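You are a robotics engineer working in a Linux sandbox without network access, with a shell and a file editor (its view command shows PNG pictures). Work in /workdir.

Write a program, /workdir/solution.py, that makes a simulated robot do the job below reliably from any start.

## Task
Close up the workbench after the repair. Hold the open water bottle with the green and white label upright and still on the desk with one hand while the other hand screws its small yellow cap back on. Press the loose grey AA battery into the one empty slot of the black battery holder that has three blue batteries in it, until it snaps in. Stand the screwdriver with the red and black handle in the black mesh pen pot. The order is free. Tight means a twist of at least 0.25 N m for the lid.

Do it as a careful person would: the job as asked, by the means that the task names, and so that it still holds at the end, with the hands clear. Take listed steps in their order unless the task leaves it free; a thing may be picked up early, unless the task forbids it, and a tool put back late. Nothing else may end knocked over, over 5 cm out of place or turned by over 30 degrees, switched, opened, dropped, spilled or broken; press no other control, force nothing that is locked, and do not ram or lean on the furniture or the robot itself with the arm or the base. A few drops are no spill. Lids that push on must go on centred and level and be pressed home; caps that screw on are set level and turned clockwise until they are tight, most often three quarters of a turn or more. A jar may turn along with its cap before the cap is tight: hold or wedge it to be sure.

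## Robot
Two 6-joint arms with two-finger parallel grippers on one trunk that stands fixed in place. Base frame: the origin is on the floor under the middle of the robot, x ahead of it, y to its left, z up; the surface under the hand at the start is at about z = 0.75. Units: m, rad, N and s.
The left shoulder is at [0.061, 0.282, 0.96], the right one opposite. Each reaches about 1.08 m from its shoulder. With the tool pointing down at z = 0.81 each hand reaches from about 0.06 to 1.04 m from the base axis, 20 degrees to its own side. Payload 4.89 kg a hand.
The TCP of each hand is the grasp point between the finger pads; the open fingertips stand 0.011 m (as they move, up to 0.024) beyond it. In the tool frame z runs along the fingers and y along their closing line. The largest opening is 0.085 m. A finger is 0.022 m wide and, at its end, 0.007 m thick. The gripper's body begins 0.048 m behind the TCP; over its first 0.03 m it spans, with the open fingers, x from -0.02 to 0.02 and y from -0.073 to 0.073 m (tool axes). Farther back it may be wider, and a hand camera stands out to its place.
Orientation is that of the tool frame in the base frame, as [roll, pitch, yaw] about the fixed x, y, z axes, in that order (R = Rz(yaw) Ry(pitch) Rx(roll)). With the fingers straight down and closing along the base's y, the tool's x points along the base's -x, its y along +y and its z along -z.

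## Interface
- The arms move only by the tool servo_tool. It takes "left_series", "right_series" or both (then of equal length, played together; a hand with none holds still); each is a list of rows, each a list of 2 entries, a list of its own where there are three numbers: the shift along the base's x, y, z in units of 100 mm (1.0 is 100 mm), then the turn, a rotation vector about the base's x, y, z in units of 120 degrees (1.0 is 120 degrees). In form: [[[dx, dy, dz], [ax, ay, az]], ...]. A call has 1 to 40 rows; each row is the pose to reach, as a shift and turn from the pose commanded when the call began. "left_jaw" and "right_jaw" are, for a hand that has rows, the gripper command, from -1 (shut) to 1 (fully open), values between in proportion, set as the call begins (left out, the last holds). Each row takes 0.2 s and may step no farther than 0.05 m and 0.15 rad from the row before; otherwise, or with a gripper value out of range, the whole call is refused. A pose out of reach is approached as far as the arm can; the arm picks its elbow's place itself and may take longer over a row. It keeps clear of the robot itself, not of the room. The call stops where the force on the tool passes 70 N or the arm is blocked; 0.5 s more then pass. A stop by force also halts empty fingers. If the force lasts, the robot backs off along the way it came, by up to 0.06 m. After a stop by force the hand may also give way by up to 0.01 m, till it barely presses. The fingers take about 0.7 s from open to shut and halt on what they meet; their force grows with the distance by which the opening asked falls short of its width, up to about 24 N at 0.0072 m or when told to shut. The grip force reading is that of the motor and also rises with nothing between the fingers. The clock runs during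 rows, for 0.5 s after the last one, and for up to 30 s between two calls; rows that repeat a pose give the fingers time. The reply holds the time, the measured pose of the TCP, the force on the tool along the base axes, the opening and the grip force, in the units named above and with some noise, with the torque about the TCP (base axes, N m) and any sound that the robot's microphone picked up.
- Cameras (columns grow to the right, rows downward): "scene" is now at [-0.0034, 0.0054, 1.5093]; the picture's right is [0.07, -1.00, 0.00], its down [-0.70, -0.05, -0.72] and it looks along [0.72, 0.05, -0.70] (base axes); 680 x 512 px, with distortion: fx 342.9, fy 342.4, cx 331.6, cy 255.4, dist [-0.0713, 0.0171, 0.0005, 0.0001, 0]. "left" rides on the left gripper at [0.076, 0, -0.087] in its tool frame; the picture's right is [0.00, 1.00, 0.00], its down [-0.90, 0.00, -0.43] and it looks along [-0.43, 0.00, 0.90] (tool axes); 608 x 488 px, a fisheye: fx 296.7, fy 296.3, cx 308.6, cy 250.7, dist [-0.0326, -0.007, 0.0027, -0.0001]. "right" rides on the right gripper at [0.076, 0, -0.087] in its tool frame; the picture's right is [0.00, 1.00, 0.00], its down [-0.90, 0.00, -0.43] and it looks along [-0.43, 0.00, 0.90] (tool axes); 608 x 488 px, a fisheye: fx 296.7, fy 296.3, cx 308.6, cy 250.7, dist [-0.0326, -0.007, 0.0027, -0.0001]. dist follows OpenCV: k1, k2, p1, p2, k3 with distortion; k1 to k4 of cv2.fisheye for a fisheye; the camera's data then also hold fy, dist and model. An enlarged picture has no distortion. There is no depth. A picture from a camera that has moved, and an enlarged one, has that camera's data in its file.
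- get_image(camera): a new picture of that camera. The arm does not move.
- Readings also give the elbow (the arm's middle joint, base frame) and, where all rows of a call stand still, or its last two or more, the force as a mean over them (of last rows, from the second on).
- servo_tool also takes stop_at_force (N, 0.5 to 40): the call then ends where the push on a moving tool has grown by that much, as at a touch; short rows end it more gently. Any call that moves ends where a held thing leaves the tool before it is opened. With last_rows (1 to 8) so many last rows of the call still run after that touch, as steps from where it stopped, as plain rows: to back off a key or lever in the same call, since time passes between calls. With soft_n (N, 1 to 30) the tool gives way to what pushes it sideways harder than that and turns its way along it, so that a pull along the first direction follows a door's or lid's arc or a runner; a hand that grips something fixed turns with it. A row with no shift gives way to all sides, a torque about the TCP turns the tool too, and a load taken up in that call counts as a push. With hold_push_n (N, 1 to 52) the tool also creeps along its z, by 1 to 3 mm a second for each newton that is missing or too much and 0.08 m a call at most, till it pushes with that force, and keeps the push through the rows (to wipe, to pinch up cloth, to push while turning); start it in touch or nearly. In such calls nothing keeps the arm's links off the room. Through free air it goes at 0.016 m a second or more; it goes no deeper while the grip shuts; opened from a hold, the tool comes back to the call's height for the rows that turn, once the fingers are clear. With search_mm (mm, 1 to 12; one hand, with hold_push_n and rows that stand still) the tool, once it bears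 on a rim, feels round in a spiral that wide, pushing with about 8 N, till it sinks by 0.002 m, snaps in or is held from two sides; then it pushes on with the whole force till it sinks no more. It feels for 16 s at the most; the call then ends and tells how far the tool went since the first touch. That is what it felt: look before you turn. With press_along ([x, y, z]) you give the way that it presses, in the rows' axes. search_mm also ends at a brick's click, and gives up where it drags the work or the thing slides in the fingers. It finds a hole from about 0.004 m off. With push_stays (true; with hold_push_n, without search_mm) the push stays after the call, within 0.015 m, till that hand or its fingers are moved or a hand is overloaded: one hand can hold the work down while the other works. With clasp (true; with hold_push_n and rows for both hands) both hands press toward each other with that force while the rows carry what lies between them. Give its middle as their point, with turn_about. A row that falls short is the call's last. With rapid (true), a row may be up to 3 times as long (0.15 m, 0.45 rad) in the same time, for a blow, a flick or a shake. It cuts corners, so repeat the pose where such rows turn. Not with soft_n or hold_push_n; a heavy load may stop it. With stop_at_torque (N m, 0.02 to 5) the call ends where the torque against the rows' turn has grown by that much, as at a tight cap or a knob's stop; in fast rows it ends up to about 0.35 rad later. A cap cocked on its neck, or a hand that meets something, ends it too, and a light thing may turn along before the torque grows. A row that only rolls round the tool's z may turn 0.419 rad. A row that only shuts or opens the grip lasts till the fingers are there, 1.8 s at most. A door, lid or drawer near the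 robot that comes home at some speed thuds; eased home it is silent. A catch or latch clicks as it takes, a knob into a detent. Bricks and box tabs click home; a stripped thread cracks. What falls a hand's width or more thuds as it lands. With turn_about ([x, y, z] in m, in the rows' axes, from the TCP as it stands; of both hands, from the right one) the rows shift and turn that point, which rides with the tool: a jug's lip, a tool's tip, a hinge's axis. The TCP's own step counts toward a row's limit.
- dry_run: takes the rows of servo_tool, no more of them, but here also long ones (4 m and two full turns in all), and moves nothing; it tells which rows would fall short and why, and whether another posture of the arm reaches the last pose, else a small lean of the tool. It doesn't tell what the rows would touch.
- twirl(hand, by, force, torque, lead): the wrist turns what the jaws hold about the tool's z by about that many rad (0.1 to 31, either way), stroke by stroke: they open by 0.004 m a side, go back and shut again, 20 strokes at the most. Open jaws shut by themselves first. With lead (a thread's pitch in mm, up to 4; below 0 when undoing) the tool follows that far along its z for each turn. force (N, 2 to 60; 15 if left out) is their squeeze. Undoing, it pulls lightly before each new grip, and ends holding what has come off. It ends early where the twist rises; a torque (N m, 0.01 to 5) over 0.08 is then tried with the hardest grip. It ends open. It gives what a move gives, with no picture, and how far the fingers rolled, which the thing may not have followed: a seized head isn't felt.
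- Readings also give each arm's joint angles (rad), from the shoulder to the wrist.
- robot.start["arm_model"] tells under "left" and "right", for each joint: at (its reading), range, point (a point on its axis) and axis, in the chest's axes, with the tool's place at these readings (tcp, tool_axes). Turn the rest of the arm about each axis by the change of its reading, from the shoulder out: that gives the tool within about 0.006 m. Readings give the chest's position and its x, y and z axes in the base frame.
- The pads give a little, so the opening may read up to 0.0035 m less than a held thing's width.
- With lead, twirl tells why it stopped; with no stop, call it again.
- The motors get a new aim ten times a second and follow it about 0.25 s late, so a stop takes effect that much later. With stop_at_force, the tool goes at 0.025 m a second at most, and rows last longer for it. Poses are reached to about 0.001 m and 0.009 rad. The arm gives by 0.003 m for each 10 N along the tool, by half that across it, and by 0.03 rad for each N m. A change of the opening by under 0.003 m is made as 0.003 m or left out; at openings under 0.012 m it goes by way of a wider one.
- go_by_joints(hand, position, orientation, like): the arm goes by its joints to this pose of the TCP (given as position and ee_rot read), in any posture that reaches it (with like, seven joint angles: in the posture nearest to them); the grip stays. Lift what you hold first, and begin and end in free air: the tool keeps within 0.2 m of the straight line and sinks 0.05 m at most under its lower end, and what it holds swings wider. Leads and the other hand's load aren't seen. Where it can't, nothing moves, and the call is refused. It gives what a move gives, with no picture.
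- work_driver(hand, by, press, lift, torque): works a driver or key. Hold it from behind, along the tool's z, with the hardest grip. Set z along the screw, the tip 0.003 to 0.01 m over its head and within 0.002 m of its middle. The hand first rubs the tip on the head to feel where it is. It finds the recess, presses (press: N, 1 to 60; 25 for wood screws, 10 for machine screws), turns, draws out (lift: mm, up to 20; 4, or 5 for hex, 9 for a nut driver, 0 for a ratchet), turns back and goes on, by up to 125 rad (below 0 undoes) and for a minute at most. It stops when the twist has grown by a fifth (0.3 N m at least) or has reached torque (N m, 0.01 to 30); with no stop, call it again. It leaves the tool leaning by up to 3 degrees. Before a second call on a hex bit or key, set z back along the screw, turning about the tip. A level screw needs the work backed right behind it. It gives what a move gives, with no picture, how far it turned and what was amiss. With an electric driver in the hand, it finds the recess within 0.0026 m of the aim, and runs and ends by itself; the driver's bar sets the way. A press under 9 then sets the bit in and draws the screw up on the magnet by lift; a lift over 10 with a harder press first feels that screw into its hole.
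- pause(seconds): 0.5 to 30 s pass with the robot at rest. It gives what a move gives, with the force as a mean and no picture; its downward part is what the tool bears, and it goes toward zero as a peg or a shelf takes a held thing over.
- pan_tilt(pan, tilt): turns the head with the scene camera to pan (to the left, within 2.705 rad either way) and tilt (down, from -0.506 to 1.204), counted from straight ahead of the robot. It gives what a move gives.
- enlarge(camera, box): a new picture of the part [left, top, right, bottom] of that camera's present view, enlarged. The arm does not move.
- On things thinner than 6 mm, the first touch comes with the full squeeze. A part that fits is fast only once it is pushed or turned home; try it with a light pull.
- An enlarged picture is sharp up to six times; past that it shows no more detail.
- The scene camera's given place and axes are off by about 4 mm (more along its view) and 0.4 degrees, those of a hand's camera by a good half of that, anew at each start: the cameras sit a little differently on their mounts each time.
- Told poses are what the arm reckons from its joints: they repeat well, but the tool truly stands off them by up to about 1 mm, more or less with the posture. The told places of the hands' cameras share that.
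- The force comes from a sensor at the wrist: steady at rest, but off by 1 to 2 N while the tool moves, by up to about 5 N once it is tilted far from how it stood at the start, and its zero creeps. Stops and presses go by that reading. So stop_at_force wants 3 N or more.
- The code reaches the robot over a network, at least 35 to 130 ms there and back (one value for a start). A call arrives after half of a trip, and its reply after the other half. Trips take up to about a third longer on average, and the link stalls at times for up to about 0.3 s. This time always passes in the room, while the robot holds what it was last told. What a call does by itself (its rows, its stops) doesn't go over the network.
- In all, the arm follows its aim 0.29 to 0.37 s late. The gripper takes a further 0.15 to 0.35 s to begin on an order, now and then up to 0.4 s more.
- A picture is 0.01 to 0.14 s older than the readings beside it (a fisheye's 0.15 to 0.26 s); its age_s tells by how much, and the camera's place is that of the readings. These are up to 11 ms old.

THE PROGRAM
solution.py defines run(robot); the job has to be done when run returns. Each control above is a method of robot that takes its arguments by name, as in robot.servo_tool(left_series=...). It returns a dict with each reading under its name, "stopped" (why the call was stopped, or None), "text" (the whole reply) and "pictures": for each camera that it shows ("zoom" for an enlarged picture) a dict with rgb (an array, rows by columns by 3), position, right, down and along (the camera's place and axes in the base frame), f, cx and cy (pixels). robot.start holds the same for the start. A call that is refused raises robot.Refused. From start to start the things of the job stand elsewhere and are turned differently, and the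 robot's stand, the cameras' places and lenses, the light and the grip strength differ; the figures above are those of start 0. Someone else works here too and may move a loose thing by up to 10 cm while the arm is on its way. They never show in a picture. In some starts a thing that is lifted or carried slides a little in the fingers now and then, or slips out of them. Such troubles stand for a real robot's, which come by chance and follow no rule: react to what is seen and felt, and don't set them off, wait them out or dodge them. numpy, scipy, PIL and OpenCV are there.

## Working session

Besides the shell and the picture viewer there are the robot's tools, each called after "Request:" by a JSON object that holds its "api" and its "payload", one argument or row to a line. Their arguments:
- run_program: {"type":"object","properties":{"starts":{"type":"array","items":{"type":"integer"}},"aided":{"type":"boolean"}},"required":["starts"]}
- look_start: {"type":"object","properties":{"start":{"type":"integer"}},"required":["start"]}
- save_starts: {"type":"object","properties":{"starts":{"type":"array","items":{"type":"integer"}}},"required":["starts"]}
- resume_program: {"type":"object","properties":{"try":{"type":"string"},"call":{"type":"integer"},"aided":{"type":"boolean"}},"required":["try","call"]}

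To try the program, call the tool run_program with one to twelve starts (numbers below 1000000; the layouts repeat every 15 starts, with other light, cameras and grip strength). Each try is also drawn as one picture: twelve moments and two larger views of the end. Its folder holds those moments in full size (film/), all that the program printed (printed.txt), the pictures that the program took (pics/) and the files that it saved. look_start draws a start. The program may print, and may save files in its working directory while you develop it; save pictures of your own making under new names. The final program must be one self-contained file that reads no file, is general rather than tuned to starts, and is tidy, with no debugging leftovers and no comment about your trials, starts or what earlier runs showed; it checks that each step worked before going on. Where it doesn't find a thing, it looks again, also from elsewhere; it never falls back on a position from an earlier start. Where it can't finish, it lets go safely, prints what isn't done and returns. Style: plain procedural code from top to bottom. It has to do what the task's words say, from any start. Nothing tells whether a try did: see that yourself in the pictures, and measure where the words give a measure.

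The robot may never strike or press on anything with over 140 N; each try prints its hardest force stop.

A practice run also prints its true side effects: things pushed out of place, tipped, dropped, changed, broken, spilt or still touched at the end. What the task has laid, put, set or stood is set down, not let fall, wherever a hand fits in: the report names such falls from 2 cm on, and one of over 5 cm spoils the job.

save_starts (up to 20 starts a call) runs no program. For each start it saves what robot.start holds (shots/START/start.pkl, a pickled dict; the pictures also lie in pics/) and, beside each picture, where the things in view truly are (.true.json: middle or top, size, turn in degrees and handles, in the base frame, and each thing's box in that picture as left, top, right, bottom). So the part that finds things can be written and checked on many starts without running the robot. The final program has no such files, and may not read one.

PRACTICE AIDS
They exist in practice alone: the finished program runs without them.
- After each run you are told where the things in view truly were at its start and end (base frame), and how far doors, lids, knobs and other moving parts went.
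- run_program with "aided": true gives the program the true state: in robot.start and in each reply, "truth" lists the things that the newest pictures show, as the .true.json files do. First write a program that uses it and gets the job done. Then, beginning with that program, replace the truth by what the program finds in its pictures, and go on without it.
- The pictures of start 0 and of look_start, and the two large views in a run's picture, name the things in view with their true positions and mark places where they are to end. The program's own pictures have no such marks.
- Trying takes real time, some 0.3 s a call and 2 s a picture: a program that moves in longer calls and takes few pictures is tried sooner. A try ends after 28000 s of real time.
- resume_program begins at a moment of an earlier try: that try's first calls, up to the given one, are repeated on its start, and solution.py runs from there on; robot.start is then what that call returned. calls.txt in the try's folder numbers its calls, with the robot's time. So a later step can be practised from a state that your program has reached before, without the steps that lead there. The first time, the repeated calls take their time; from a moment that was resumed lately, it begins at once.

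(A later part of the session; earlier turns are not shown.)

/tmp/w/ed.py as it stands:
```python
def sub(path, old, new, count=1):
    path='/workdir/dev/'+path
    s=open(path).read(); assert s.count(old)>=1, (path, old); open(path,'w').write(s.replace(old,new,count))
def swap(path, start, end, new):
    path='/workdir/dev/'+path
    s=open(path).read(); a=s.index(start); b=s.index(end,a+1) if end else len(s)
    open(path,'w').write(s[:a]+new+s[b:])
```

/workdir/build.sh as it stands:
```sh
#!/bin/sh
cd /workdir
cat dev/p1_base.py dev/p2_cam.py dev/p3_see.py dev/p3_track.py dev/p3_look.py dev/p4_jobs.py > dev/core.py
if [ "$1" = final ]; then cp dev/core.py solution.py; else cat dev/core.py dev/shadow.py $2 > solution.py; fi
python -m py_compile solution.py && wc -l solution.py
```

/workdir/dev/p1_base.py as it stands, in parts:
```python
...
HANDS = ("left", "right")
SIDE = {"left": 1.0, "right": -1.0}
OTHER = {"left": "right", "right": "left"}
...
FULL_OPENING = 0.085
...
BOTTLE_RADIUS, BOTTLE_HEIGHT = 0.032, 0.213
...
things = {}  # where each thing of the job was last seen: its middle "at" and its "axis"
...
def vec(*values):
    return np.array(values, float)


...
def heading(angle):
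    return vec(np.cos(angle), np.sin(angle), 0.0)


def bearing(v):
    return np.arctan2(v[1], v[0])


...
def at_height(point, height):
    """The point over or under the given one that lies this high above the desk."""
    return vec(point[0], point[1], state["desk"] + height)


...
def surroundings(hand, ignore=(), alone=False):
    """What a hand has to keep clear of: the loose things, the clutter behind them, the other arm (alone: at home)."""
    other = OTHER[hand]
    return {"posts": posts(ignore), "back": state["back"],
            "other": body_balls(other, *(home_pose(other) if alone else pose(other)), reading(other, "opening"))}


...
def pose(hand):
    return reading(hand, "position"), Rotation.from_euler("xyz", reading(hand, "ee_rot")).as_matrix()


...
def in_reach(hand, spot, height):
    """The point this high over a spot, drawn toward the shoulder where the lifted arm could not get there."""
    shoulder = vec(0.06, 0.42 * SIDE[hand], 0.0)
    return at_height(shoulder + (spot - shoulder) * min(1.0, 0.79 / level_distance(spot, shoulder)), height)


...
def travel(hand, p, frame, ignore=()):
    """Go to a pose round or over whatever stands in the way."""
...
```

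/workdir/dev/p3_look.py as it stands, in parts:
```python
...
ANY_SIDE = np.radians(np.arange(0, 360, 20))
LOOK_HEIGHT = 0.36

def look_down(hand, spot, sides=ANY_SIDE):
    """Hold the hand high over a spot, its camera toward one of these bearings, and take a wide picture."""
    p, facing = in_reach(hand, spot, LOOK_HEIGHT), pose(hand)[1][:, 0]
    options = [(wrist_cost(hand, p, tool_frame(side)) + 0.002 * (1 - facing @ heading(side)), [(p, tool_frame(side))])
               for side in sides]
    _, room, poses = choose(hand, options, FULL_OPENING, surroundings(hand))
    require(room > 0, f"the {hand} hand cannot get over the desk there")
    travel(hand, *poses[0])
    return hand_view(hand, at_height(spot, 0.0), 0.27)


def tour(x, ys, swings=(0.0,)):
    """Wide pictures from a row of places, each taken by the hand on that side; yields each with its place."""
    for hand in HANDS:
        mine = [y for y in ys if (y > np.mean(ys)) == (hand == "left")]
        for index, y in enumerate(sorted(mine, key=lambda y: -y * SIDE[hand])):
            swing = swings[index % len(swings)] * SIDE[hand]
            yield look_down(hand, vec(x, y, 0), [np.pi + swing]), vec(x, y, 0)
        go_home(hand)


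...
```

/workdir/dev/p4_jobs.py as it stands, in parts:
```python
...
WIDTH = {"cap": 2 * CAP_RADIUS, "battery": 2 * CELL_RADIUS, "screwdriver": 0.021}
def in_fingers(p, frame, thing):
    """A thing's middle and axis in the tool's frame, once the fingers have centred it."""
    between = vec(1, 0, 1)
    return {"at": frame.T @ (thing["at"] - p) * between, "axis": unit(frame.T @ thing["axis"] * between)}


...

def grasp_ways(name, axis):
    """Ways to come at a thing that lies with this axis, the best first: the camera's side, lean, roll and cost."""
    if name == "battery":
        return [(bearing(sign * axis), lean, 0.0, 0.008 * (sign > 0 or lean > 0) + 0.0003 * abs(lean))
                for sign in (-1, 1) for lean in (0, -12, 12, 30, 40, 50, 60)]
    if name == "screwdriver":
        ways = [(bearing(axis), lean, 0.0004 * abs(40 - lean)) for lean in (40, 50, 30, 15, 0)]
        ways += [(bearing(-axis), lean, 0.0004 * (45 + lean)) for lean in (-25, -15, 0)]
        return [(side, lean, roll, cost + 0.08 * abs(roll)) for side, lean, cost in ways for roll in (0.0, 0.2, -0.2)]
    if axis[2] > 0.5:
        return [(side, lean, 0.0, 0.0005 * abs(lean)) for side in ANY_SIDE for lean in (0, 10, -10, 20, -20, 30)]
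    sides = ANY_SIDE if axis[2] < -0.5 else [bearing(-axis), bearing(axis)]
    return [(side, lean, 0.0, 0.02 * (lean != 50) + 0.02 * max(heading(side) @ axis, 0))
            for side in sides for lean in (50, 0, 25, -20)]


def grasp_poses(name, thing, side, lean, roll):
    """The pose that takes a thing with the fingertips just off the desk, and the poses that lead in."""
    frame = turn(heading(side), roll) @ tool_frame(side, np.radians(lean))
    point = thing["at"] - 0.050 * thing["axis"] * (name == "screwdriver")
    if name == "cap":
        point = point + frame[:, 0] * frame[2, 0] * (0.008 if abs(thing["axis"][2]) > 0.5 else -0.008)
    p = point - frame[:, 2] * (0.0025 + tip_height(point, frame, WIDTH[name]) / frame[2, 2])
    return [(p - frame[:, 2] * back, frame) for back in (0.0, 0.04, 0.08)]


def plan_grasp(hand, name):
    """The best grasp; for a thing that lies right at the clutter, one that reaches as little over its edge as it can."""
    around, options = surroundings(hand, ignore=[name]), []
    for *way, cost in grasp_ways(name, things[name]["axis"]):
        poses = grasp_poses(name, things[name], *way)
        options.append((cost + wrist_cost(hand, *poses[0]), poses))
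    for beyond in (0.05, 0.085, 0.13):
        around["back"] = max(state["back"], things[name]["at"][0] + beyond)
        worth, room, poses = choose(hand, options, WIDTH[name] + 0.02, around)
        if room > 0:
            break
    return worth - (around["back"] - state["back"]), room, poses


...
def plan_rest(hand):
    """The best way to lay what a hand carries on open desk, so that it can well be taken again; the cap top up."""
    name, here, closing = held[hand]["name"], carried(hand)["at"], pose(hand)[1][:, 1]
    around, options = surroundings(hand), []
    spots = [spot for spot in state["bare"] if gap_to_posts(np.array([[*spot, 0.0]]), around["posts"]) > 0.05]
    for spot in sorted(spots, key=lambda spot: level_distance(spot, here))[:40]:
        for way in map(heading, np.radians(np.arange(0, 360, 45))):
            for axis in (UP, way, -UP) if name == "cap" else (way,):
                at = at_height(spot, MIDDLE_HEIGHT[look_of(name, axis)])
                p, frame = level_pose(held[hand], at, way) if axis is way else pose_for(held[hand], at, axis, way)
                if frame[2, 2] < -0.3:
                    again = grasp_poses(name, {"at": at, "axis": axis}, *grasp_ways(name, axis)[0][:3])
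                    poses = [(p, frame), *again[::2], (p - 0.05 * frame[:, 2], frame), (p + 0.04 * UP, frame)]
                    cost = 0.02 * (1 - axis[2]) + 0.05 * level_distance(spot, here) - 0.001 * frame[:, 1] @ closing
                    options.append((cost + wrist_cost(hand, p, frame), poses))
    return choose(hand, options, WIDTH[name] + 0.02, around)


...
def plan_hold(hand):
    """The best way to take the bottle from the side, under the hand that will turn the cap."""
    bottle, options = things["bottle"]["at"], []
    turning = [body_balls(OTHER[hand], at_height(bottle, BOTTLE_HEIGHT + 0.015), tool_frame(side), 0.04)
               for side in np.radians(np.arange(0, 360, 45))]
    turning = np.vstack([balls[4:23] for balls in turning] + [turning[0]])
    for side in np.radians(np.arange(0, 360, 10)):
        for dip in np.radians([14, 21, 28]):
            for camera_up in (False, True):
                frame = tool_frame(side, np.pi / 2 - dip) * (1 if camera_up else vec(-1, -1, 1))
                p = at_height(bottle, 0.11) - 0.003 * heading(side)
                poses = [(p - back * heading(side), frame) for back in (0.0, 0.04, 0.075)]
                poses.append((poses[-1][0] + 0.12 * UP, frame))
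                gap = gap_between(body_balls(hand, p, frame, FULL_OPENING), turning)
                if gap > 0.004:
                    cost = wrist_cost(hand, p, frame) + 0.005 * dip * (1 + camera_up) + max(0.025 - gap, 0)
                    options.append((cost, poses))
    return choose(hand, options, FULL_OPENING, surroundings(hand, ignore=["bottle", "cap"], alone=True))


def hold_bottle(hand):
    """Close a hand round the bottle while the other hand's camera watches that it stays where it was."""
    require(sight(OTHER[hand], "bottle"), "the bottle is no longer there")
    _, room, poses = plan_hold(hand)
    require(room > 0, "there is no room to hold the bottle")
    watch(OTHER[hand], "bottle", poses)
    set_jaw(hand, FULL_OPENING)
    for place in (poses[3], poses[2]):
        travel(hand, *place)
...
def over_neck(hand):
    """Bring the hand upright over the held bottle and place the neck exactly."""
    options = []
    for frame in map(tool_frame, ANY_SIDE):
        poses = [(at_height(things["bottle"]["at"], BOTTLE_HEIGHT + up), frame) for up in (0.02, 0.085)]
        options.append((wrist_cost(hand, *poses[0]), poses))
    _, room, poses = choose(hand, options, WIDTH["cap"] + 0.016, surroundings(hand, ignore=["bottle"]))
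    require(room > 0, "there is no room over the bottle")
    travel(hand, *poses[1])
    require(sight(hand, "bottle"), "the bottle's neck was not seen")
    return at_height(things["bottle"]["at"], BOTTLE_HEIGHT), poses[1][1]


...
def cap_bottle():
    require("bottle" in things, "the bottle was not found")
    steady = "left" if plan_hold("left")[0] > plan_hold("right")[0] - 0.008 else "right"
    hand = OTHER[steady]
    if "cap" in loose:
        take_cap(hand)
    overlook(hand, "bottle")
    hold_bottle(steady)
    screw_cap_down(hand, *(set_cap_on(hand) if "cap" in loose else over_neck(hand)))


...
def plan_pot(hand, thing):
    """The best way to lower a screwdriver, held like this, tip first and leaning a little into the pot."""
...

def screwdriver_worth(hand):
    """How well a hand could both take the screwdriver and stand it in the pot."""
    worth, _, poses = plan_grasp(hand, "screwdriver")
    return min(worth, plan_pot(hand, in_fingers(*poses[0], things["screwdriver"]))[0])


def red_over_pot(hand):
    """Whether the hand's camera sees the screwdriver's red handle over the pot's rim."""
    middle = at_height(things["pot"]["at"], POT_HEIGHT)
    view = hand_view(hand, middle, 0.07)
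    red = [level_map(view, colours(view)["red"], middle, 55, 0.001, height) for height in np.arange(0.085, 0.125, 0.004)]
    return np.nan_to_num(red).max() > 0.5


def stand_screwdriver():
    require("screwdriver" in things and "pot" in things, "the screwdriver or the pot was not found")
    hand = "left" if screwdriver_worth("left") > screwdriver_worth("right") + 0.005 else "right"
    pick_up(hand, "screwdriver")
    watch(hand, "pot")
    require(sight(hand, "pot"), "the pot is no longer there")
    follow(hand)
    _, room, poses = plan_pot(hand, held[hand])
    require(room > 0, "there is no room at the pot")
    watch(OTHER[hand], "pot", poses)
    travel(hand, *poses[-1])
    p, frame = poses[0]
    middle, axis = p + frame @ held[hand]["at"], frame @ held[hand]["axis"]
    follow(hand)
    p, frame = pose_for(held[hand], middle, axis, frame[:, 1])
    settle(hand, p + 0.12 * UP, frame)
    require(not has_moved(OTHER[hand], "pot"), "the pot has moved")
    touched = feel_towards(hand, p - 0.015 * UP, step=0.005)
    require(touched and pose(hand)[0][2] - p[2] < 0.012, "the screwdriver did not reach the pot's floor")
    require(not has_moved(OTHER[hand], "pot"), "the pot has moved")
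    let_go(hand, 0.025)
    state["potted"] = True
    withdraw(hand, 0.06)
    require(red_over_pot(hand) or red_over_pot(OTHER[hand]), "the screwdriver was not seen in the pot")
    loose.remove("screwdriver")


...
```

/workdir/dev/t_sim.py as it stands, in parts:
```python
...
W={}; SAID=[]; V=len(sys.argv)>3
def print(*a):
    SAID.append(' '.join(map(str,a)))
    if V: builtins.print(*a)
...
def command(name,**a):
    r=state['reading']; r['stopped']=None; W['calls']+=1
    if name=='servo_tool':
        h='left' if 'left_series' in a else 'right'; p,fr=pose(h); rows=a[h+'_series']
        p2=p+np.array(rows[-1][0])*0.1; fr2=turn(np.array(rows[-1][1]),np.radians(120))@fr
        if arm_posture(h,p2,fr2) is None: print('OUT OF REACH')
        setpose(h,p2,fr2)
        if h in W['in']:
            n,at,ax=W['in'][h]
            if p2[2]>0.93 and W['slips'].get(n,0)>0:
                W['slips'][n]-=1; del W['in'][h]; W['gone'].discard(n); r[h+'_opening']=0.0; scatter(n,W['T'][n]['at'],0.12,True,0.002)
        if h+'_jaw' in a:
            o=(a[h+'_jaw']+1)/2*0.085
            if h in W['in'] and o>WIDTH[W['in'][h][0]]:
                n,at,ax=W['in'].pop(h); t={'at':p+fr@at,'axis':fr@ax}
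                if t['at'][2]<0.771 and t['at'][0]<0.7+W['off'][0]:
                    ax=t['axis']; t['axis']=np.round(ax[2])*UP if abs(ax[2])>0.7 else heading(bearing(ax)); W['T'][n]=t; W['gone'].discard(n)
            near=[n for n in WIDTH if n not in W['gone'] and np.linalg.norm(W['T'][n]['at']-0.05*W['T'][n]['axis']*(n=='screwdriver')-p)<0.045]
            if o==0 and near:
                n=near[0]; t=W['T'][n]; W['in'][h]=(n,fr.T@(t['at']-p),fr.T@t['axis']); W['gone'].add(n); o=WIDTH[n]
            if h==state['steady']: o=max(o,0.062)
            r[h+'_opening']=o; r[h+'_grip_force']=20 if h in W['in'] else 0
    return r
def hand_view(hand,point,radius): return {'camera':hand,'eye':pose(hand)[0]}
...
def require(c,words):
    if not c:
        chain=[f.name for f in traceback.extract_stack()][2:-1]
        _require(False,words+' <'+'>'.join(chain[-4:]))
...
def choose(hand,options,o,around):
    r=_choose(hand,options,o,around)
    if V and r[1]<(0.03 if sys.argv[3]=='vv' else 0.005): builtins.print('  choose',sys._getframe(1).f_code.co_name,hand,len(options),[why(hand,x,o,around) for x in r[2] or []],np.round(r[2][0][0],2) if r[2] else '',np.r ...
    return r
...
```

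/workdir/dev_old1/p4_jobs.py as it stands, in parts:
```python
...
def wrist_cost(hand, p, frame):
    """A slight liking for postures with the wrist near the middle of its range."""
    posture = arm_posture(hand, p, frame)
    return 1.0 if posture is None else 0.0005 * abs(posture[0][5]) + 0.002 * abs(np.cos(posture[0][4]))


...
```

```bash
cd /workdir && cat /tmp/w/s1 /tmp/w/s2 | grep " ok " | sed 's/| [A-Z]: the [a-z]* slipped out <[a-z_>]*\.//g' | grep -E "[CBS]: |While|OUT" | cut -c1-260; for s in 60 69 116 122 163 183; do echo == $s; python dev/t_sim.py $s $((s+1)) vv | grep -v plan_hold | head -9 | cut -c1-200; done
```

```text
186 L6 ok 6s EVENT slip cap [ 0.498 -0.082] [-0. -0. -1.]  | S: there is no room to take the screwdriver <stand_screwdriver>pick_up. | C: the cap would not lie top up <cap_bottle>take_cap.
187 L7 ok 3s EVENT slip battery [0.536 0.326] [-1. -0.  0.] | B: the battery is no longer there <fit_battery>take_battery>pick_up>overlook.
== 60
  choose plan_grasp right 108 ['posts 0.027', 'posts 0.046', 'posts 0.052'] [ 0.51 -0.01  0.78] [ 0.  0. -1.]
EVENT slip cap [ 0.613 -0.014] [-0. -0. -1.]
Could not yet cap the bottle: the cap slipped out <cap_bottle>set_cap_on>follow.
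  choose plan_grasp left 14 ['clutter 0.023', 'clutter 0.023', 'clutter 0.023'] [0.57 0.23 0.78] [ 0.  0. -1.]
  choose plan_grasp right 72 ['posts -0.029', 'posts -0.008', 'posts -0.019'] [ 0.6  -0.01  0.77] [ 0.59 -0.49 -0.64]
  choose plan_grasp right 72 ['posts -0.006', 'clutter 0.007', 'clutter 0.005'] [ 0.61 -0.01  0.78] [-0.06 -0.34 -0.94]
  choose plan_grasp right 72 ['posts -0.004', 'posts 0.010', 'posts 0.023'] [ 0.62 -0.01  0.78] [-0.17 -0.3  -0.94]
Could not yet cap the bottle: there is no room to take the cap <cap_bottle>take_cap>pick_up.
  choose plan_grasp right 72 ['posts -0.029', 'posts -0.008', 'posts -0.019'] [ 0.6  -0.01  0.77] [ 0.59 -0.49 -0.64]
== 69
EVENT slip cap [ 0.509 -0.01 ] [-0. -0. -1.]
Could not yet cap the bottle: the cap slipped out <cap_bottle>set_cap_on>follow.
  choose plan_grasp left 14 ['posts 0.018', 'clutter 0.023', 'clutter 0.023'] [0.37 0.18 0.78] [ 0.    0.21 -0.98]
  choose plan_grasp left 24 ['posts 0.020', 'posts 0.032', 'clutter 0.053'] [ 0.33 -0.13  0.78] [-0.17 -0.19 -0.97]
  choose plan_pot left 144 ['clutter 0.013', 'mast 0.009', 'mast 0.011', 'mast 0.005'] [ 0.35 -0.5   0.88] [ 0.28 -0.85 -0.44]
  choose plan_grasp right 24 ['posts 0.020', 'posts 0.032', 'clutter 0.053'] [ 0.33 -0.13  0.78] [-0.17 -0.19 -0.97]
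  choose plan_grasp right 24 ['posts 0.020', 'posts 0.032', 'clutter 0.053'] [ 0.33 -0.13  0.78] [-0.17 -0.19 -0.97]
  choose plan_rest left 320 ['clutter 0.037', 'mast 0.010', 'mast 0.016', 'clutter 0.041', 'clutter 0.041'] [ 0.37 -0.06  0.78] [ 0.  0. -1.]
  choose plan_rest left 320 ['clutter 0.037', 'mast 0.010', 'mast 0.016', 'clutter 0.041', 'clutter 0.041'] [ 0.37 -0.06  0.78] [ 0.  0. -1.]
== 116
EVENT move pot [ 0.531 -0.31 ] [0. 0. 1.]
  choose plan_grasp left 14 ['clutter 0.023', 'clutter 0.023', 'clutter 0.023'] [0.57 0.23 0.78] [ 0.  0. -1.]
  choose plan_grasp left 24 ['posts -0.027', 'posts -0.017', 'other -0.019'] [ 0.47 -0.36  0.78] [ 0.  0. -1.]
  choose plan_grasp left 24 ['posts -0.027', 'posts -0.017', 'other -0.019'] [ 0.47 -0.36  0.78] [ 0.  0. -1.]
  choose plan_grasp left 24 ['posts -0.027', 'posts -0.017', 'other -0.019'] [ 0.47 -0.36  0.78] [ 0.  0. -1.]
  choose plan_pot left 144 ['deskA -0.000', 'posts 0.013', 'stand 0.005', 'mast 0.022'] [ 0.53 -0.33  0.88] [ 0.97 -0.17 -0.18]
  choose plan_grasp right 24 ['posts -0.013', 'posts 0.004', 'posts 0.020'] [ 0.48 -0.37  0.78] [-0.45  0.45 -0.77]
  choose plan_grasp right 24 ['posts -0.013', 'posts 0.004', 'posts 0.020'] [ 0.48 -0.37  0.78] [-0.45  0.45 -0.77]
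  choose plan_grasp right 24 ['posts -0.013', 'posts 0.004', 'posts 0.020'] [ 0.48 -0.37  0.78] [-0.45  0.45 -0.77]
== 122
  choose plan_grasp right 108 ['posts 0.027', 'posts 0.036', 'posts 0.048'] [ 0.51 -0.01  0.78] [ 0.16 -0.06 -0.98]
  choose plan_grasp left 14 ['clutter 0.023', 'clutter 0.023', 'clutter 0.023'] [0.57 0.23 0.78] [ 0.  0. -1.]
  choose plan_grasp left 24 ['mast 0.048', 'mast 0.041', 'other 0.018'] [ 0.46 -0.39  0.78] [ 0.28  0.16 -0.95]
EVENT slip screwdriver [ 0.512 -0.241] [-0.7  0.7  0. ]
Could not yet stand the screwdriver in the pot: the screwdriver slipped out <stand_screwdriver>follow.
  choose plan_grasp left 24 ['posts -0.029', 'posts -0.019', 'posts 0.002'] [ 0.55 -0.28  0.78] [ 0.  0. -1.]
  choose plan_grasp left 24 ['posts -0.029', 'posts -0.019', 'posts 0.002'] [ 0.55 -0.28  0.78] [ 0.  0. -1.]
  choose plan_grasp left 24 ['posts -0.029', 'posts -0.019', 'posts 0.002'] [ 0.55 -0.28  0.78] [ 0.  0. -1.]
  choose plan_pot left 144 ['clutter 0.017', 'clutter 0.017', 'joint 0.015', 'joint 0.028'] [ 0.62 -0.23  0.88] [ 0.96  0.17 -0.22]
== 163
  choose plan_grasp left 14 ['clutter 0.023', 'clutter 0.023', 'clutter 0.023'] [0.37 0.18 0.78] [ 0.  0. -1.]
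EVENT slip battery [0.579 0.202] [-0.9 -0.4  0. ]
Could not yet fit the battery: the battery slipped out <fit_battery>lay_in_slot>follow.
  choose plan_grasp left 24 ['stand 0.016', 'stand 0.026', 'stand 0.040'] [ 0.26 -0.19  0.78] [ 0.  0. -1.]
  choose plan_pot left 144 ['deskA 0.002', 'stand 0.009', 'stand -0.008', 'mast 0.005'] [ 0.33 -0.44  0.88] [ 0.34 -0.92 -0.2 ]
  choose plan_grasp left 14 ['posts -0.015', 'posts -0.008', 'posts 0.001'] [0.38 0.15 0.78] [-0.19 -0.09 -0.98]
  choose plan_grasp left 14 ['posts -0.015', 'posts -0.008', 'posts 0.001'] [0.38 0.15 0.78] [-0.19 -0.09 -0.98]
  choose plan_grasp left 14 ['posts -0.015', 'posts -0.008', 'clutter -0.007'] [0.38 0.15 0.78] [-0.19 -0.09 -0.98]
Could not yet fit the battery: there is no room to take the battery <fit_battery>take_battery>pick_up.
== 183
  choose plan_grasp left 14 ['clutter 0.023', 'clutter 0.023', 'clutter 0.023'] [0.42 0.23 0.78] [ 0.  0. -1.]
  choose plan_grasp left 24 ['mast 0.011', 'mast 0.015', 'mast 0.021'] [ 0.28 -0.27  0.78] [ 0.  0. -1.]
  choose plan_pot left 144 ['posts -0.021', 'posts -0.021', 'deskA -0.007', 'posts -0.013'] [ 0.47 -0.34  0.88] [ 0.64 -0.76 -0.14]
  choose plan_pot right 144 ['clutter 0.018', 'clutter 0.018', 'joint 0.020', 'joint 0.041'] [ 0.45 -0.35  0.88] [ 0.33  0.92 -0.21]
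EVENT slip screwdriver [ 0.535 -0.179] [-0.4 -0.9  0. ]
Could not yet stand the screwdriver in the pot: the screwdriver slipped out <stand_screwdriver>follow.
  choose plan_grasp left 24 ['posts -0.015', 'posts -0.015', 'posts -0.009'] [ 0.4  -0.13  0.78] [ 0.  0. -1.]
  choose plan_grasp left 24 ['posts -0.015', 'posts -0.015', 'posts -0.009'] [ 0.4  -0.13  0.78] [ 0.  0. -1.]
  choose plan_grasp left 24 ['posts -0.015', 'posts -0.015', 'posts -0.009'] [ 0.4  -0.13  0.78] [ 0.  0. -1.]
```

```bash
cd /workdir && sed -i "s/(0.03 if sys.argv\[3\]=='vv' else 0.005)/{'v':0.005,'vv':0.03,'vvv':1}[sys.argv[3]]/" dev/t_sim.py && python - <<'E'
s=open('/workdir/dev/t_sim.py').read()
s=s.replace("W['T'][n]=t; W['gone'].discard(n)","W['T'][n]=t; W['gone'].discard(n); V and builtins.print('  laid',n,np.round(t['at'],2),np.round(t['axis'],1))")
open('/workdir/dev/t_sim.py','w').write(s)
E
for s in 69 157 186; do echo == $s; python dev/t_sim.py $s $((s+1)) vvv | grep -E "laid|plan_rest|plan_grasp [a-z]* (72|8|108)|EVENT" | head -13 | cut -c1-200; done
```

```text
== 69
  choose plan_grasp left 108 ['posts 0.033', 'posts 0.044', 'posts 0.076'] [ 0.31 -0.06  0.78] [ 0.  0. -1.]
EVENT slip cap [ 0.509 -0.01 ] [-0. -0. -1.]
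  choose plan_rest left 320 ['posts 0.043', 'posts 0.038', 'clutter 0.072', 'clutter 0.051', 'clutter 0.059'] [0.34 0.04 0.78] [-0.15  0.15 -0.98]
  laid battery [0.34 0.04 0.76] [ 0.7 -0.7  0. ]
  choose plan_grasp left 72 ['stand 0.041', 'stand 0.076', 'stand 0.079'] [ 0.31 -0.06  0.78] [ 0.  0. -1.]
  choose plan_rest left 320 ['clutter 0.037', 'mast 0.010', 'mast 0.016', 'clutter 0.041', 'clutter 0.041'] [ 0.37 -0.06  0.78] [ 0.  0. -1.]
  laid cap [ 0.37 -0.06  0.76] [-0. -0. -1.]
  choose plan_grasp left 72 ['clutter 0.037', 'clutter 0.044', 'clutter 0.044'] [ 0.37 -0.06  0.78] [ 0.  0. -1.]
  choose plan_rest left 320 ['clutter 0.037', 'mast 0.010', 'mast 0.016', 'clutter 0.041', 'clutter 0.041'] [ 0.37 -0.06  0.78] [ 0.  0. -1.]
  laid cap [ 0.37 -0.06  0.76] [-0. -0. -1.]
  choose plan_grasp left 72 ['clutter 0.037', 'clutter 0.044', 'clutter 0.044'] [ 0.37 -0.06  0.78] [ 0.  0. -1.]
  choose plan_rest left 320 ['clutter 0.037', 'mast 0.010', 'mast 0.016', 'clutter 0.041', 'clutter 0.041'] [ 0.37 -0.06  0.78] [ 0.  0. -1.]
  laid cap [ 0.37 -0.06  0.76] [-0. -0. -1.]
== 157
  choose plan_grasp right 108 ['stand 0.041', 'stand 0.077', 'stand 0.080'] [ 0.31 -0.06  0.78] [ 0.  0. -1.]
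EVENT slip cap [0.523 0.027] [-0. -0. -1.]
  choose plan_rest left 320 ['posts 0.007', 'posts 0.009', 'posts 0.045', 'posts 0.013', 'clutter 0.037'] [0.31 0.05 0.77] [ 0.    0.87 -0.5 ]
  laid battery [0.31 0.07 0.76] [-0.  1.  0.]
  choose plan_rest left 320 ['posts 0.031', 'posts 0.033', 'clutter 0.058', 'mast 0.032', 'posts 0.036'] [ 0.34 -0.11  0.78] [ 0.    0.5  -0.87]
  laid battery [ 0.34 -0.1   0.76] [-0.  1.  0.]
  choose plan_grasp right 72 ['stand 0.054', 'stand 0.081', 'clutter 0.086'] [ 0.32 -0.02  0.78] [ 0.  0. -1.]
  choose plan_rest right 320 ['clutter 0.066', 'stand 0.008', 'mast 0.011', 'clutter 0.071', 'clutter 0.071'] [0.34 0.01 0.78] [ 0.  0. -1.]
  laid cap [0.34 0.01 0.76] [-0. -0. -1.]
  choose plan_grasp right 72 ['stand 0.066', 'clutter 0.074', 'clutter 0.074'] [0.34 0.01 0.78] [ 0.  0. -1.]
  choose plan_rest right 320 ['clutter 0.066', 'stand 0.008', 'mast 0.011', 'clutter 0.071', 'clutter 0.071'] [0.34 0.01 0.78] [ 0.  0. -1.]
  laid cap [0.34 0.01 0.76] [-0. -0. -1.]
  choose plan_grasp right 72 ['stand 0.066', 'clutter 0.074', 'clutter 0.074'] [0.34 0.01 0.78] [ 0.  0. -1.]
== 186
  choose plan_grasp right 108 ['posts 0.056', 'posts 0.056', 'posts 0.059'] [ 0.36 -0.06  0.78] [ 0.  0. -1.]
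EVENT slip cap [ 0.498 -0.082] [-0. -0. -1.]
  choose plan_grasp right 72 ['posts 0.020', 'camFore 0.025', 'camFore 0.018'] [ 0.34 -0.12  0.77] [ 0.59 -0.49 -0.64]
  choose plan_rest right 640 ['posts 0.011', 'camFore 0.015', 'camFore 0.010', 'clutter 0.012', 'posts 0.023'] [ 0.34 -0.11  0.78] [-0.45  0.45 -0.77]
  laid cap [ 0.33 -0.1   0.77] [-0.7  0.7  0. ]
  choose plan_grasp right 8 ['posts 0.056', 'posts 0.068', 'posts 0.092'] [ 0.33 -0.1   0.78] [ 0.  0. -1.]
  choose plan_rest right 320 ['posts 0.056', 'camFore 0.015', 'camFore 0.010', 'posts 0.072', 'posts 0.068'] [ 0.33 -0.1   0.78] [ 0. -0. -1.]
  laid cap [ 0.33 -0.1   0.77] [-0.7  0.7  0. ]
  choose plan_grasp right 8 ['posts 0.056', 'posts 0.068', 'posts 0.092'] [ 0.33 -0.1   0.78] [ 0.  0. -1.]
  choose plan_rest right 320 ['posts 0.056', 'camFore 0.015', 'camFore 0.010', 'posts 0.072', 'posts 0.068'] [ 0.33 -0.1   0.78] [ 0. -0. -1.]
  laid cap [ 0.33 -0.1   0.77] [-0.7  0.7  0. ]
  choose plan_grasp right 8 ['posts 0.056', 'posts 0.068', 'posts 0.092'] [ 0.33 -0.1   0.78] [ 0.  0. -1.]
  choose plan_rest right 320 ['posts 0.056', 'camFore 0.015', 'camFore 0.010', 'posts 0.072', 'posts 0.068'] [ 0.33 -0.1   0.78] [ 0. -0. -1.]
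```

```bash
cd /workdir && python - <<'E'
import sys; sys.path.insert(0,'/tmp/w')
from ed import *
swap('p4_jobs.py','def grasp_ways','def grasp_poses','''def grasp_ways(name, axis):
    """Ways to come at a thing that lies with this axis: the camera's side, lean, roll and cost."""
    if name == "cap" and axis[2] < 0.5:  # only a steep lean lets the hand roll it over by a quarter turn
        sides = ANY_SIDE if axis[2] < -0.5 else [bearing(-axis), bearing(axis)]
        return [(side, lean, 0.0, 0.04 * (lean != 50 or heading(side) @ axis > 0.5))
                for side in sides for lean in (50, 0, 25, -20, 35)]
    if name == "cap":
        return [(side, lean, 0.0, 0.0005 * abs(lean)) for side in ANY_SIDE for lean in (0, 10, -10, 20, -20, 30)]
    if name == "battery":
        ways = [(bearing(sign * axis), lean, 0.008 * (sign > 0 or lean > 0) + 0.0003 * abs(lean))
                for sign in (-1, 1) for lean in (0, -12, 12, 30, 40, 50, 60)]
        return [(side, lean, roll, cost + 0.2 * abs(roll)) for side, lean, cost in ways for roll in (0.0, 0.15, -0.15)]
    ways = [(bearing(axis), lean, 0.0004 * abs(40 - lean)) for lean in (40, 50, 30, 15, 0, -20)]
    ways += [(bearing(-axis), lean, 0.0004 * (45 + lean)) for lean in (-25, -15, 0, 25, 45)]
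    return [(side, lean, roll, cost + 0.08 * abs(roll)) for side, lean, cost in ways for roll in (0, 0.2, -0.2, 0.35, -0.35)]


''')
sub('p4_jobs.py','''                    again = grasp_poses(name, {"at": at, "axis": axis}, *grasp_ways(name, axis)[0][:3])
''','''                    grasp = min(grasp_ways(name, axis), key=lambda grasp: grasp[3] - 0.001 * heading(grasp[0]) @ way)
                    again = grasp_poses(name, {"at": at, "axis": axis}, *grasp[:3])
''')
E
./build.sh; (python dev/t_sim.py 0 210 > /tmp/w/s1 2>&1 &  python dev/t_sim.py 210 420 > /tmp/w/s2 2>&1; wait); cat /tmp/w/s1 /tmp/w/s2 | grep -c " ok "; cat /tmp/w/s1 /tmp/w/s2 | sed 's/| [A-Z]: the [a-z]* slipped out <[a-z_>]*\.//g' | grep -E "FAIL|[CBS]: |While|OUT" | cut -c1-260
```

```text
1569 solution.py
410
3 L3 ok 2s S: there is no room at the pot <stand_screwdriver.
18 L3 ok 2s EVENT move screwdriver [ 0.443 -0.28 ] [ 0.4  0.9 -0. ] | S: there is no room at the pot <stand_screwdriver.
26 L11 FAIL 2s EVENT move screwdriver [ 0.468 -0.258] [-0.7  0.7 -0. ] | S: the left hand cannot get over the desk there <stand_screwdriver>pick_up>overlook>look_down. | Not done: S.
38 L8 ok 6s EVENT slip cap [ 0.437 -0.095] [-0. -0. -1.]  | S: there is no room at the pot <stand_screwdriver. | EVENT slip cap [0.422 0.023] [-0. -0. -1.]
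39 L9 ok 3s EVENT slip screwdriver [ 0.465 -0.055] [0.7 0.8 0. ]  | S: there is no room at the pot <stand_screwdriver.
52 L7 ok 3s EVENT move screwdriver [ 0.553 -0.142] [-1. -0. -0.] | S: there is no room at the pot <stand_screwdriver.
60 L0 FAIL 3s EVENT slip cap [ 0.613 -0.014] [-0. -0. -1.]  | C: there is no room to take the cap <cap_bottle>take_cap>pick_up. | Not done: C.
63 L3 ok 2s EVENT slip battery [0.546 0.229] [0.3 0.9 0. ]  | S: there is no room at the pot <stand_screwdriver.
67 L7 ok 3s EVENT slip screwdriver [ 0.465 -0.105] [-0.9  0.4  0. ]  | EVENT slip screwdriver [ 0.488 -0.119] [0.8 0.5 0. ] | S: there is no room at the pot <stand_screwdriver.
78 L3 ok 2s EVENT move battery [0.632 0.195] [ 0. -1.  0.] | S: there is no room at the pot <stand_screwdriver.
86 L11 FAIL 2s EVENT move screwdriver [ 0.468 -0.253] [-0.7  0.7 -0. ] | S: the left hand cannot get over the desk there <stand_screwdriver>pick_up>overlook>look_down. | Not done: S.
99 L9 ok 3s EVENT slip screwdriver [ 0.562 -0.132] [-1.  -0.1  0. ]  | S: there is no room at the pot <stand_screwdriver.
108 L3 ok 2s EVENT move bottle [ 0.575 -0.142] [0. 0. 1.] | S: there is no room at the pot <stand_screwdriver.
123 L3 ok 5s EVENT slip cap [0.518 0.009] [-0. -0. -1.]  | S: there is no room at the pot <stand_screwdriver. | EVENT slip cap [0.488 0.171] [-0. -0. -1.]
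130 L10 ok 2s EVENT slip screwdriver [ 0.521 -0.245] [-0.3  0.9  0. ]  | EVENT slip screwdriver [ 0.582 -0.241] [-1.   0.3  0. ] | S: there is no room at the pot <stand_screwdriver.
138 L3 ok 2s EVENT move battery [0.587 0.158] [ 0. -1.  0.] | S: there is no room at the pot <stand_screwdriver.
146 L11 FAIL 2s EVENT move screwdriver [ 0.458 -0.283] [-0.7  0.7 -0. ] | S: the left hand cannot get over the desk there <stand_screwdriver>pick_up>overlook>look_down. | Not done: S.
153 L3 FAIL 2s EVENT slip screwdriver [ 0.483 -0.26 ] [0.8 0.6 0. ]  | S: the left hand cannot get over the desk there <stand_screwdriver>pick_up>overlook>look_down. | Not done: S.
156 L6 ok 3s EVENT slip screwdriver [ 0.598 -0.107] [0.8 0.6 0. ]  | EVENT slip screwdriver [ 0.612 -0.151] [-0.1  1.   0. ] | S: there is no room at the pot <stand_screwdriver.
168 L3 ok 2s EVENT move pot [ 0.579 -0.318] [0. 0. 1.] | S: there is no room at the pot <stand_screwdriver.
183 L3 ok 3s EVENT slip screwdriver [ 0.535 -0.179] [-0.4 -0.9  0. ]  | S: there is no room at the pot <stand_screwdriver.
186 L6 ok 4s EVENT slip cap [ 0.498 -0.082] [-0. -0. -1.]  | S: there is no room at the pot <stand_screwdriver.
187 L7 ok 3s EVENT slip battery [0.536 0.326] [-1. -0.  0.] | B: the battery is no longer there <fit_battery>take_battery>pick_up>overlook.
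198 L3 ok 2s EVENT move cap [ 0.53 -0.05] [0. 0. 1.] | S: there is no room at the pot <stand_screwdriver.
213 L3 ok 4s EVENT slip cap [0.472 0.019] [-0. -0. -1.]  | S: there is no room at the pot <stand_screwdriver.
215 L5 ok 3s EVENT slip screwdriver [ 0.433 -0.108] [0.1 1.  0. ]  | EVENT slip screwdriver [ 0.462 -0.222] [ 1.  -0.3  0. ] | S: there is no room at the pot <stand_screwdriver.
219 L9 FAIL 17s EVENT slip cap [ 0.537 -0.012] [-0. -0. -1.]  | EVENT slip cap [ 0.546 -0.072] [-0. -0. -1.] | C: the cap would not lie top up <cap_bottle>take_cap. | Not done: C.
228 L3 ok 2s EVENT move battery [0.503 0.251] [ 0. -1.  0.] | S: there is no room at the pot <stand_screwdriver.
258 L3 ok 2s EVENT move cap [0.565 0.039] [0. 0. 1.] | S: there is no room at the pot <stand_screwdriver.
269 L14 ok 2s EVENT move screwdriver [ 0.48  -0.372] [-0.4 -0.9 -0. ] | S: there is no room at the pot <stand_screwdriver.
273 L3 ok 3s EVENT slip cap [0.412 0.036] [0. 0. 1.]  | S: there is no room at the pot <stand_screwdriver.
275 L5 FAIL 3s EVENT slip cap [0.613 0.018] [1.  0.2 0. ]  | C: there is no room to take the cap <cap_bottle>take_cap>pick_up. | Not done: C.
303 L3 ok 2s EVENT slip battery [0.477 0.268] [0.8 0.6 0. ]  | S: there is no room at the pot <stand_screwdriver.
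318 L3 ok 2s EVENT move bottle [ 0.616 -0.204] [0. 0. 1.] | S: there is no room at the pot <stand_screwdriver.
326 L11 FAIL 2s EVENT move pot [ 0.56  -0.369] [0. 0. 1.] | S: the left hand cannot get over the desk there <stand_screwdriver>pick_up>overlook>look_down. | Not done: S.
333 L3 ok 4s EVENT slip cap [ 0.552 -0.119] [-0.9 -0.3  0. ]  | S: there is no room at the pot <stand_screwdriver.
348 L3 ok 2s EVENT move pot [ 0.564 -0.404] [0. 0. 1.] | S: there is no room at the pot <stand_screwdriver.
363 L3 ok 4s EVENT slip cap [0.581 0.076] [-1.  -0.1  0. ]  | S: there is no room at the pot <stand_screwdriver.
371 L11 ok 2s EVENT slip screwdriver [ 0.477 -0.238] [-0.8  0.6  0. ]  | S: there is no room at the pot <stand_screwdriver.
376 L1 FAIL 2s EVENT move pot [ 0.573 -0.198] [0. 0. 1.] | S: the left hand cannot get over the desk there <stand_screwdriver>pick_up>overlook>look_down. | Not done: S.
378 L3 ok 2s EVENT move battery [0.603 0.266] [ 0. -1.  0.] | S: there is no room at the pot <stand_screwdriver.
382 L7 FAIL 4s EVENT move bottle [0.534 0.311] [0. 0. 1.] | C: the right hand cannot get over the desk there <cap_bottle>overlook>look_down. | Not done: C.
408 L3 ok 2s EVENT move pot [ 0.618 -0.304] [0. 0. 1.] | S: there is no room at the pot <stand_screwdriver.
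414 L9 ok 3s EVENT move screwdriver [ 0.578 -0.14 ] [-0.7 -0.7 -0. ] | S: there is no room at the pot <stand_screwdriver.
```

```bash
cd /workdir && python - <<'E'
import sys; sys.path.insert(0,'/tmp/w')
from ed import *
swap('p3_look.py','def look_down','def tour','''def look_down(hand, spot, sides=ANY_SIDE):
    """Hold the hand high over a spot, or as near as it can, its camera toward one of these bearings; take a picture."""
    facing, options = pose(hand)[1][:, 0], []
    for aside in (0.0, 0.06, 0.12, 0.18):
        p = in_reach(hand, spot + vec(0, aside * SIDE[hand], 0), LOOK_HEIGHT)
        for frame in map(tool_frame, sides):
            options.append((wrist_cost(hand, p, frame) + 0.002 * (1 - facing @ frame[:, 0]) + 0.3 * aside, [(p, frame)]))
    _, room, poses = choose(hand, options, FULL_OPENING, surroundings(hand))
    require(room > 0, f"the {hand} hand cannot get over the desk there")
    travel(hand, *poses[0])
    return hand_view(hand, at_height(spot, 0.0), 0.27)


''')
sub('p4_jobs.py','''        poses = grasp_poses(name, things[name], *way)
        options.append((cost + wrist_cost(hand, *poses[0]), poses))
    for beyond''','''        poses = grasp_poses(name, things[name], *way)
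        if name == "screwdriver":
            cost += min(0.03 - plan_pot(hand, in_fingers(*poses[0], things[name]))[0], 0.08) / 2
        options.append((cost + wrist_cost(hand, *poses[0]), poses))
    for beyond''')
swap('p4_jobs.py','def screwdriver_worth','def red_over_pot','')
sub('p4_jobs.py','''"left" if screwdriver_worth("left") > screwdriver_worth("right") + 0.005 else "right"''','''"left" if plan_grasp("left", "screwdriver")[0] > plan_grasp("right", "screwdriver")[0] + 0.005 else "right"''')
E
./build.sh; time python dev/t_sim.py 3 4 vv | cut -c1-170 | uniq -c | tail -20
```

```text
1567 solution.py
      2   choose plan_pot right 30 ['stand -0.089', 'stand -0.039', 'deskG -0.090', 'stand 0.002'] [ 0.41 -0.37  0.86] [0.72 0.46 0.51]
      2   choose plan_pot right 34 ['deskG -0.060', 'stand -0.011', 'deskG -0.084', 'clutter 0.042'] [ 0.44 -0.4   0.86] [0.6  0.63 0.49]
      1   choose plan_pot right 10 ['deskG -0.090', 'clutter -0.065', 'deskG -0.121', 'clutter -0.065'] [ 0.46 -0.4   0.86] [-0.    0.79  0.61]
      2   choose plan_pot right 18 ['deskG -0.089', 'deskG -0.029', 'deskG -0.119', 'clutter 0.017'] [ 0.45 -0.4   0.86] [0.3  0.74 0.6 ]
      2   choose plan_pot right 22 ['deskG -0.089', 'deskG -0.029', 'deskG -0.119', 'clutter 0.024'] [ 0.43 -0.4   0.86] [0.24 0.77 0.59]
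      5   choose plan_pot right 0 []  
      1   choose plan_pot right 144 ['clutter 0.032', 'clutter 0.032', 'fingerFore 0.028', 'fingerFore 0.036'] [ 0.44 -0.37  0.88] [ 0.61 -0.67 -0.42]
      2   choose plan_pot right 144 ['clutter 0.034', 'clutter 0.034', 'fingerFore 0.027', 'fingerFore 0.035'] [ 0.44 -0.37  0.88] [ 0.61 -0.67 -0.42]
      2   choose plan_pot right 144 ['fingerFore 0.035', 'fingerFore 0.035', 'fingerFore 0.027', 'fingerFore 0.035'] [ 0.44 -0.36  0.88] [ 0.61 -0.67 -0.42]
      1   choose plan_pot right 144 ['clutter 0.017', 'clutter 0.017', 'joint 0.021', 'clutter 0.041'] [ 0.45 -0.34  0.88] [ 0.33  0.92 -0.21]
      2   choose plan_pot right 144 ['clutter 0.018', 'clutter 0.018', 'joint 0.020', 'joint 0.041'] [ 0.45 -0.35  0.88] [ 0.33  0.92 -0.21]
      2   choose plan_pot right 144 ['clutter 0.019', 'clutter 0.019', 'joint 0.019', 'joint 0.040'] [ 0.45 -0.35  0.88] [ 0.33  0.92 -0.21]
      1   choose plan_pot right 22 ['deskG -0.065', 'clutter -0.058', 'deskG -0.091', 'clutter -0.058'] [ 0.43 -0.32  0.86] [ 0.26 -0.81  0.52]
      2   choose plan_pot right 30 ['stand -0.089', 'stand -0.039', 'deskG -0.090', 'stand 0.002'] [ 0.41 -0.37  0.86] [0.72 0.46 0.51]
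      2   choose plan_pot right 34 ['deskG -0.060', 'stand -0.011', 'deskG -0.084', 'clutter 0.042'] [ 0.44 -0.4   0.86] [0.6  0.63 0.49]
      1   choose plan_pot right 10 ['deskG -0.090', 'clutter -0.065', 'deskG -0.121', 'clutter -0.065'] [ 0.46 -0.4   0.86] [-0.    0.79  0.61]
      2   choose plan_pot right 18 ['deskG -0.089', 'deskG -0.029', 'deskG -0.119', 'clutter 0.017'] [ 0.45 -0.4   0.86] [0.3  0.74 0.6 ]
      2   choose plan_pot right 22 ['deskG -0.089', 'deskG -0.029', 'deskG -0.119', 'clutter 0.024'] [ 0.43 -0.4   0.86] [0.24 0.77 0.59]
      5   choose plan_pot right 0 []  
      1 3 L3 ok 9s 
real	0m8.965s
user	0m8.923s
sys	0m0.027s
```

```bash
cd /workdir && python - <<'E'
import sys; sys.path.insert(0,'/tmp/w')
from ed import *
sub('p4_jobs.py','''        if name == "screwdriver":
            cost += min(0.03 - plan_pot(hand, in_fingers(*poses[0], things[name]))[0], 0.08) / 2
''','')
sub('p4_jobs.py','def red_over_pot','''def screwdriver_worth(hand):
    """How well a hand could both take the screwdriver and stand it in the pot; taking it counts for more."""
    worth, _, poses = plan_grasp(hand, "screwdriver")
    return min(worth, max(plan_pot(hand, in_fingers(*poses[0], things["screwdriver"]))[0], -0.5))


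def red_over_pot''')
sub('p4_jobs.py','''"left" if plan_grasp("left", "screwdriver")[0] > plan_grasp("right", "screwdriver")[0] + 0.005 else "right"''','''"left" if screwdriver_worth("left") > screwdriver_worth("right") + 0.005 else "right"''')
swap('p4_jobs.py','''    ways = [(bearing(axis), lean, 0.0004 * abs(40''','''    return [(side, lean, roll, cost + 0.08''','''    ways = [(bearing(axis), lean, 0.0004 * abs(40 - lean)) for lean in (40, 50, 30, 15, 0)]
    ways += [(bearing(-axis), lean, 0.0004 * (45 + lean)) for lean in (-25, -15, 0)]
    ways += [(bearing(-axis), lean, 0.1) for lean in (25, 45)]  # these serve only to lay it somewhere freer
''')
sub('p4_jobs.py','''    return choose(hand, options, FULL_OPENING, surroundings(hand, ignore=["bottle", "cap"], alone=True))
''','''    return choose(hand, options, FULL_OPENING, surroundings(hand, ignore=["bottle", "cap"], alone=True))


def plan_turning(hand, alone=False):
    """The best way for a hand to stand upright over the bottle."""
    options = []
    for frame in map(tool_frame, ANY_SIDE):
        poses = [(at_height(things["bottle"]["at"], BOTTLE_HEIGHT + up), frame) for up in (0.02, 0.085)]
        options.append((wrist_cost(hand, *poses[0]), poses))
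    return choose(hand, options, WIDTH["cap"] + 0.016, surroundings(hand, ["bottle"], alone))
''')
swap('p4_jobs.py','''    options = []
    for frame in map(tool_frame, ANY_SIDE):
        poses = [(at_height(things["bottle"]["at"], BOTTLE_HEIGHT + up), frame) for up in (0.02, 0.085)]
        options.append((wrist_cost(hand, *poses[0]), poses))
    _, room''','''    require(room > 0, "there is no room over the bottle")''','''    _, room, poses = plan_turning(hand)
''')
sub('p4_jobs.py','''    steady = "left" if plan_hold("left")[0] > plan_hold("right")[0] - 0.008 else "right"
''','''    worth = {hand: min(plan_hold(hand)[0], plan_turning(OTHER[hand], alone=True)[0]) for hand in HANDS}
    steady = "left" if worth["left"] > worth["right"] - 0.008 else "right"
''')
E
./build.sh; (python dev/t_sim.py 0 210 > /tmp/w/s1 2>&1 &  python dev/t_sim.py 210 420 > /tmp/w/s2 2>&1; wait); cat /tmp/w/s1 /tmp/w/s2 | grep -c " ok "; cat /tmp/w/s1 /tmp/w/s2 | sed 's/| [A-Z]: the [a-z]* slipped out <[a-z_>]*\.//g' | grep -E "FAIL|[CBS]: |While|OUT" | cut -c1-260
```

```text
1578 solution.py
417
60 L0 FAIL 3s EVENT slip cap [ 0.613 -0.014] [-0. -0. -1.]  | C: there is no room to take the cap <cap_bottle>take_cap>pick_up. | Not done: C.
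156 L6 ok 3s EVENT slip screwdriver [ 0.598 -0.107] [0.8 0.6 0. ]  | EVENT slip screwdriver [ 0.612 -0.151] [-0.1  1.   0. ] | S: there is no room at the pot <stand_screwdriver.
183 L3 ok 3s EVENT slip screwdriver [ 0.535 -0.179] [-0.4 -0.9  0. ]  | S: there is no room at the pot <stand_screwdriver.
186 L6 ok 4s EVENT slip cap [ 0.498 -0.082] [-0. -0. -1.]  | S: there is no room at the pot <stand_screwdriver.
187 L7 ok 3s EVENT slip battery [0.536 0.326] [-1. -0.  0.] | B: the battery is no longer there <fit_battery>take_battery>pick_up>overlook.
219 L9 FAIL 17s EVENT slip cap [ 0.537 -0.012] [-0. -0. -1.]  | EVENT slip cap [ 0.546 -0.072] [-0. -0. -1.] | C: the cap would not lie top up <cap_bottle>take_cap. | Not done: C.
275 L5 FAIL 4s EVENT slip cap [0.613 0.018] [1.  0.2 0. ]  | C: there is no room to take the cap <cap_bottle>take_cap>pick_up. | Not done: C.
```

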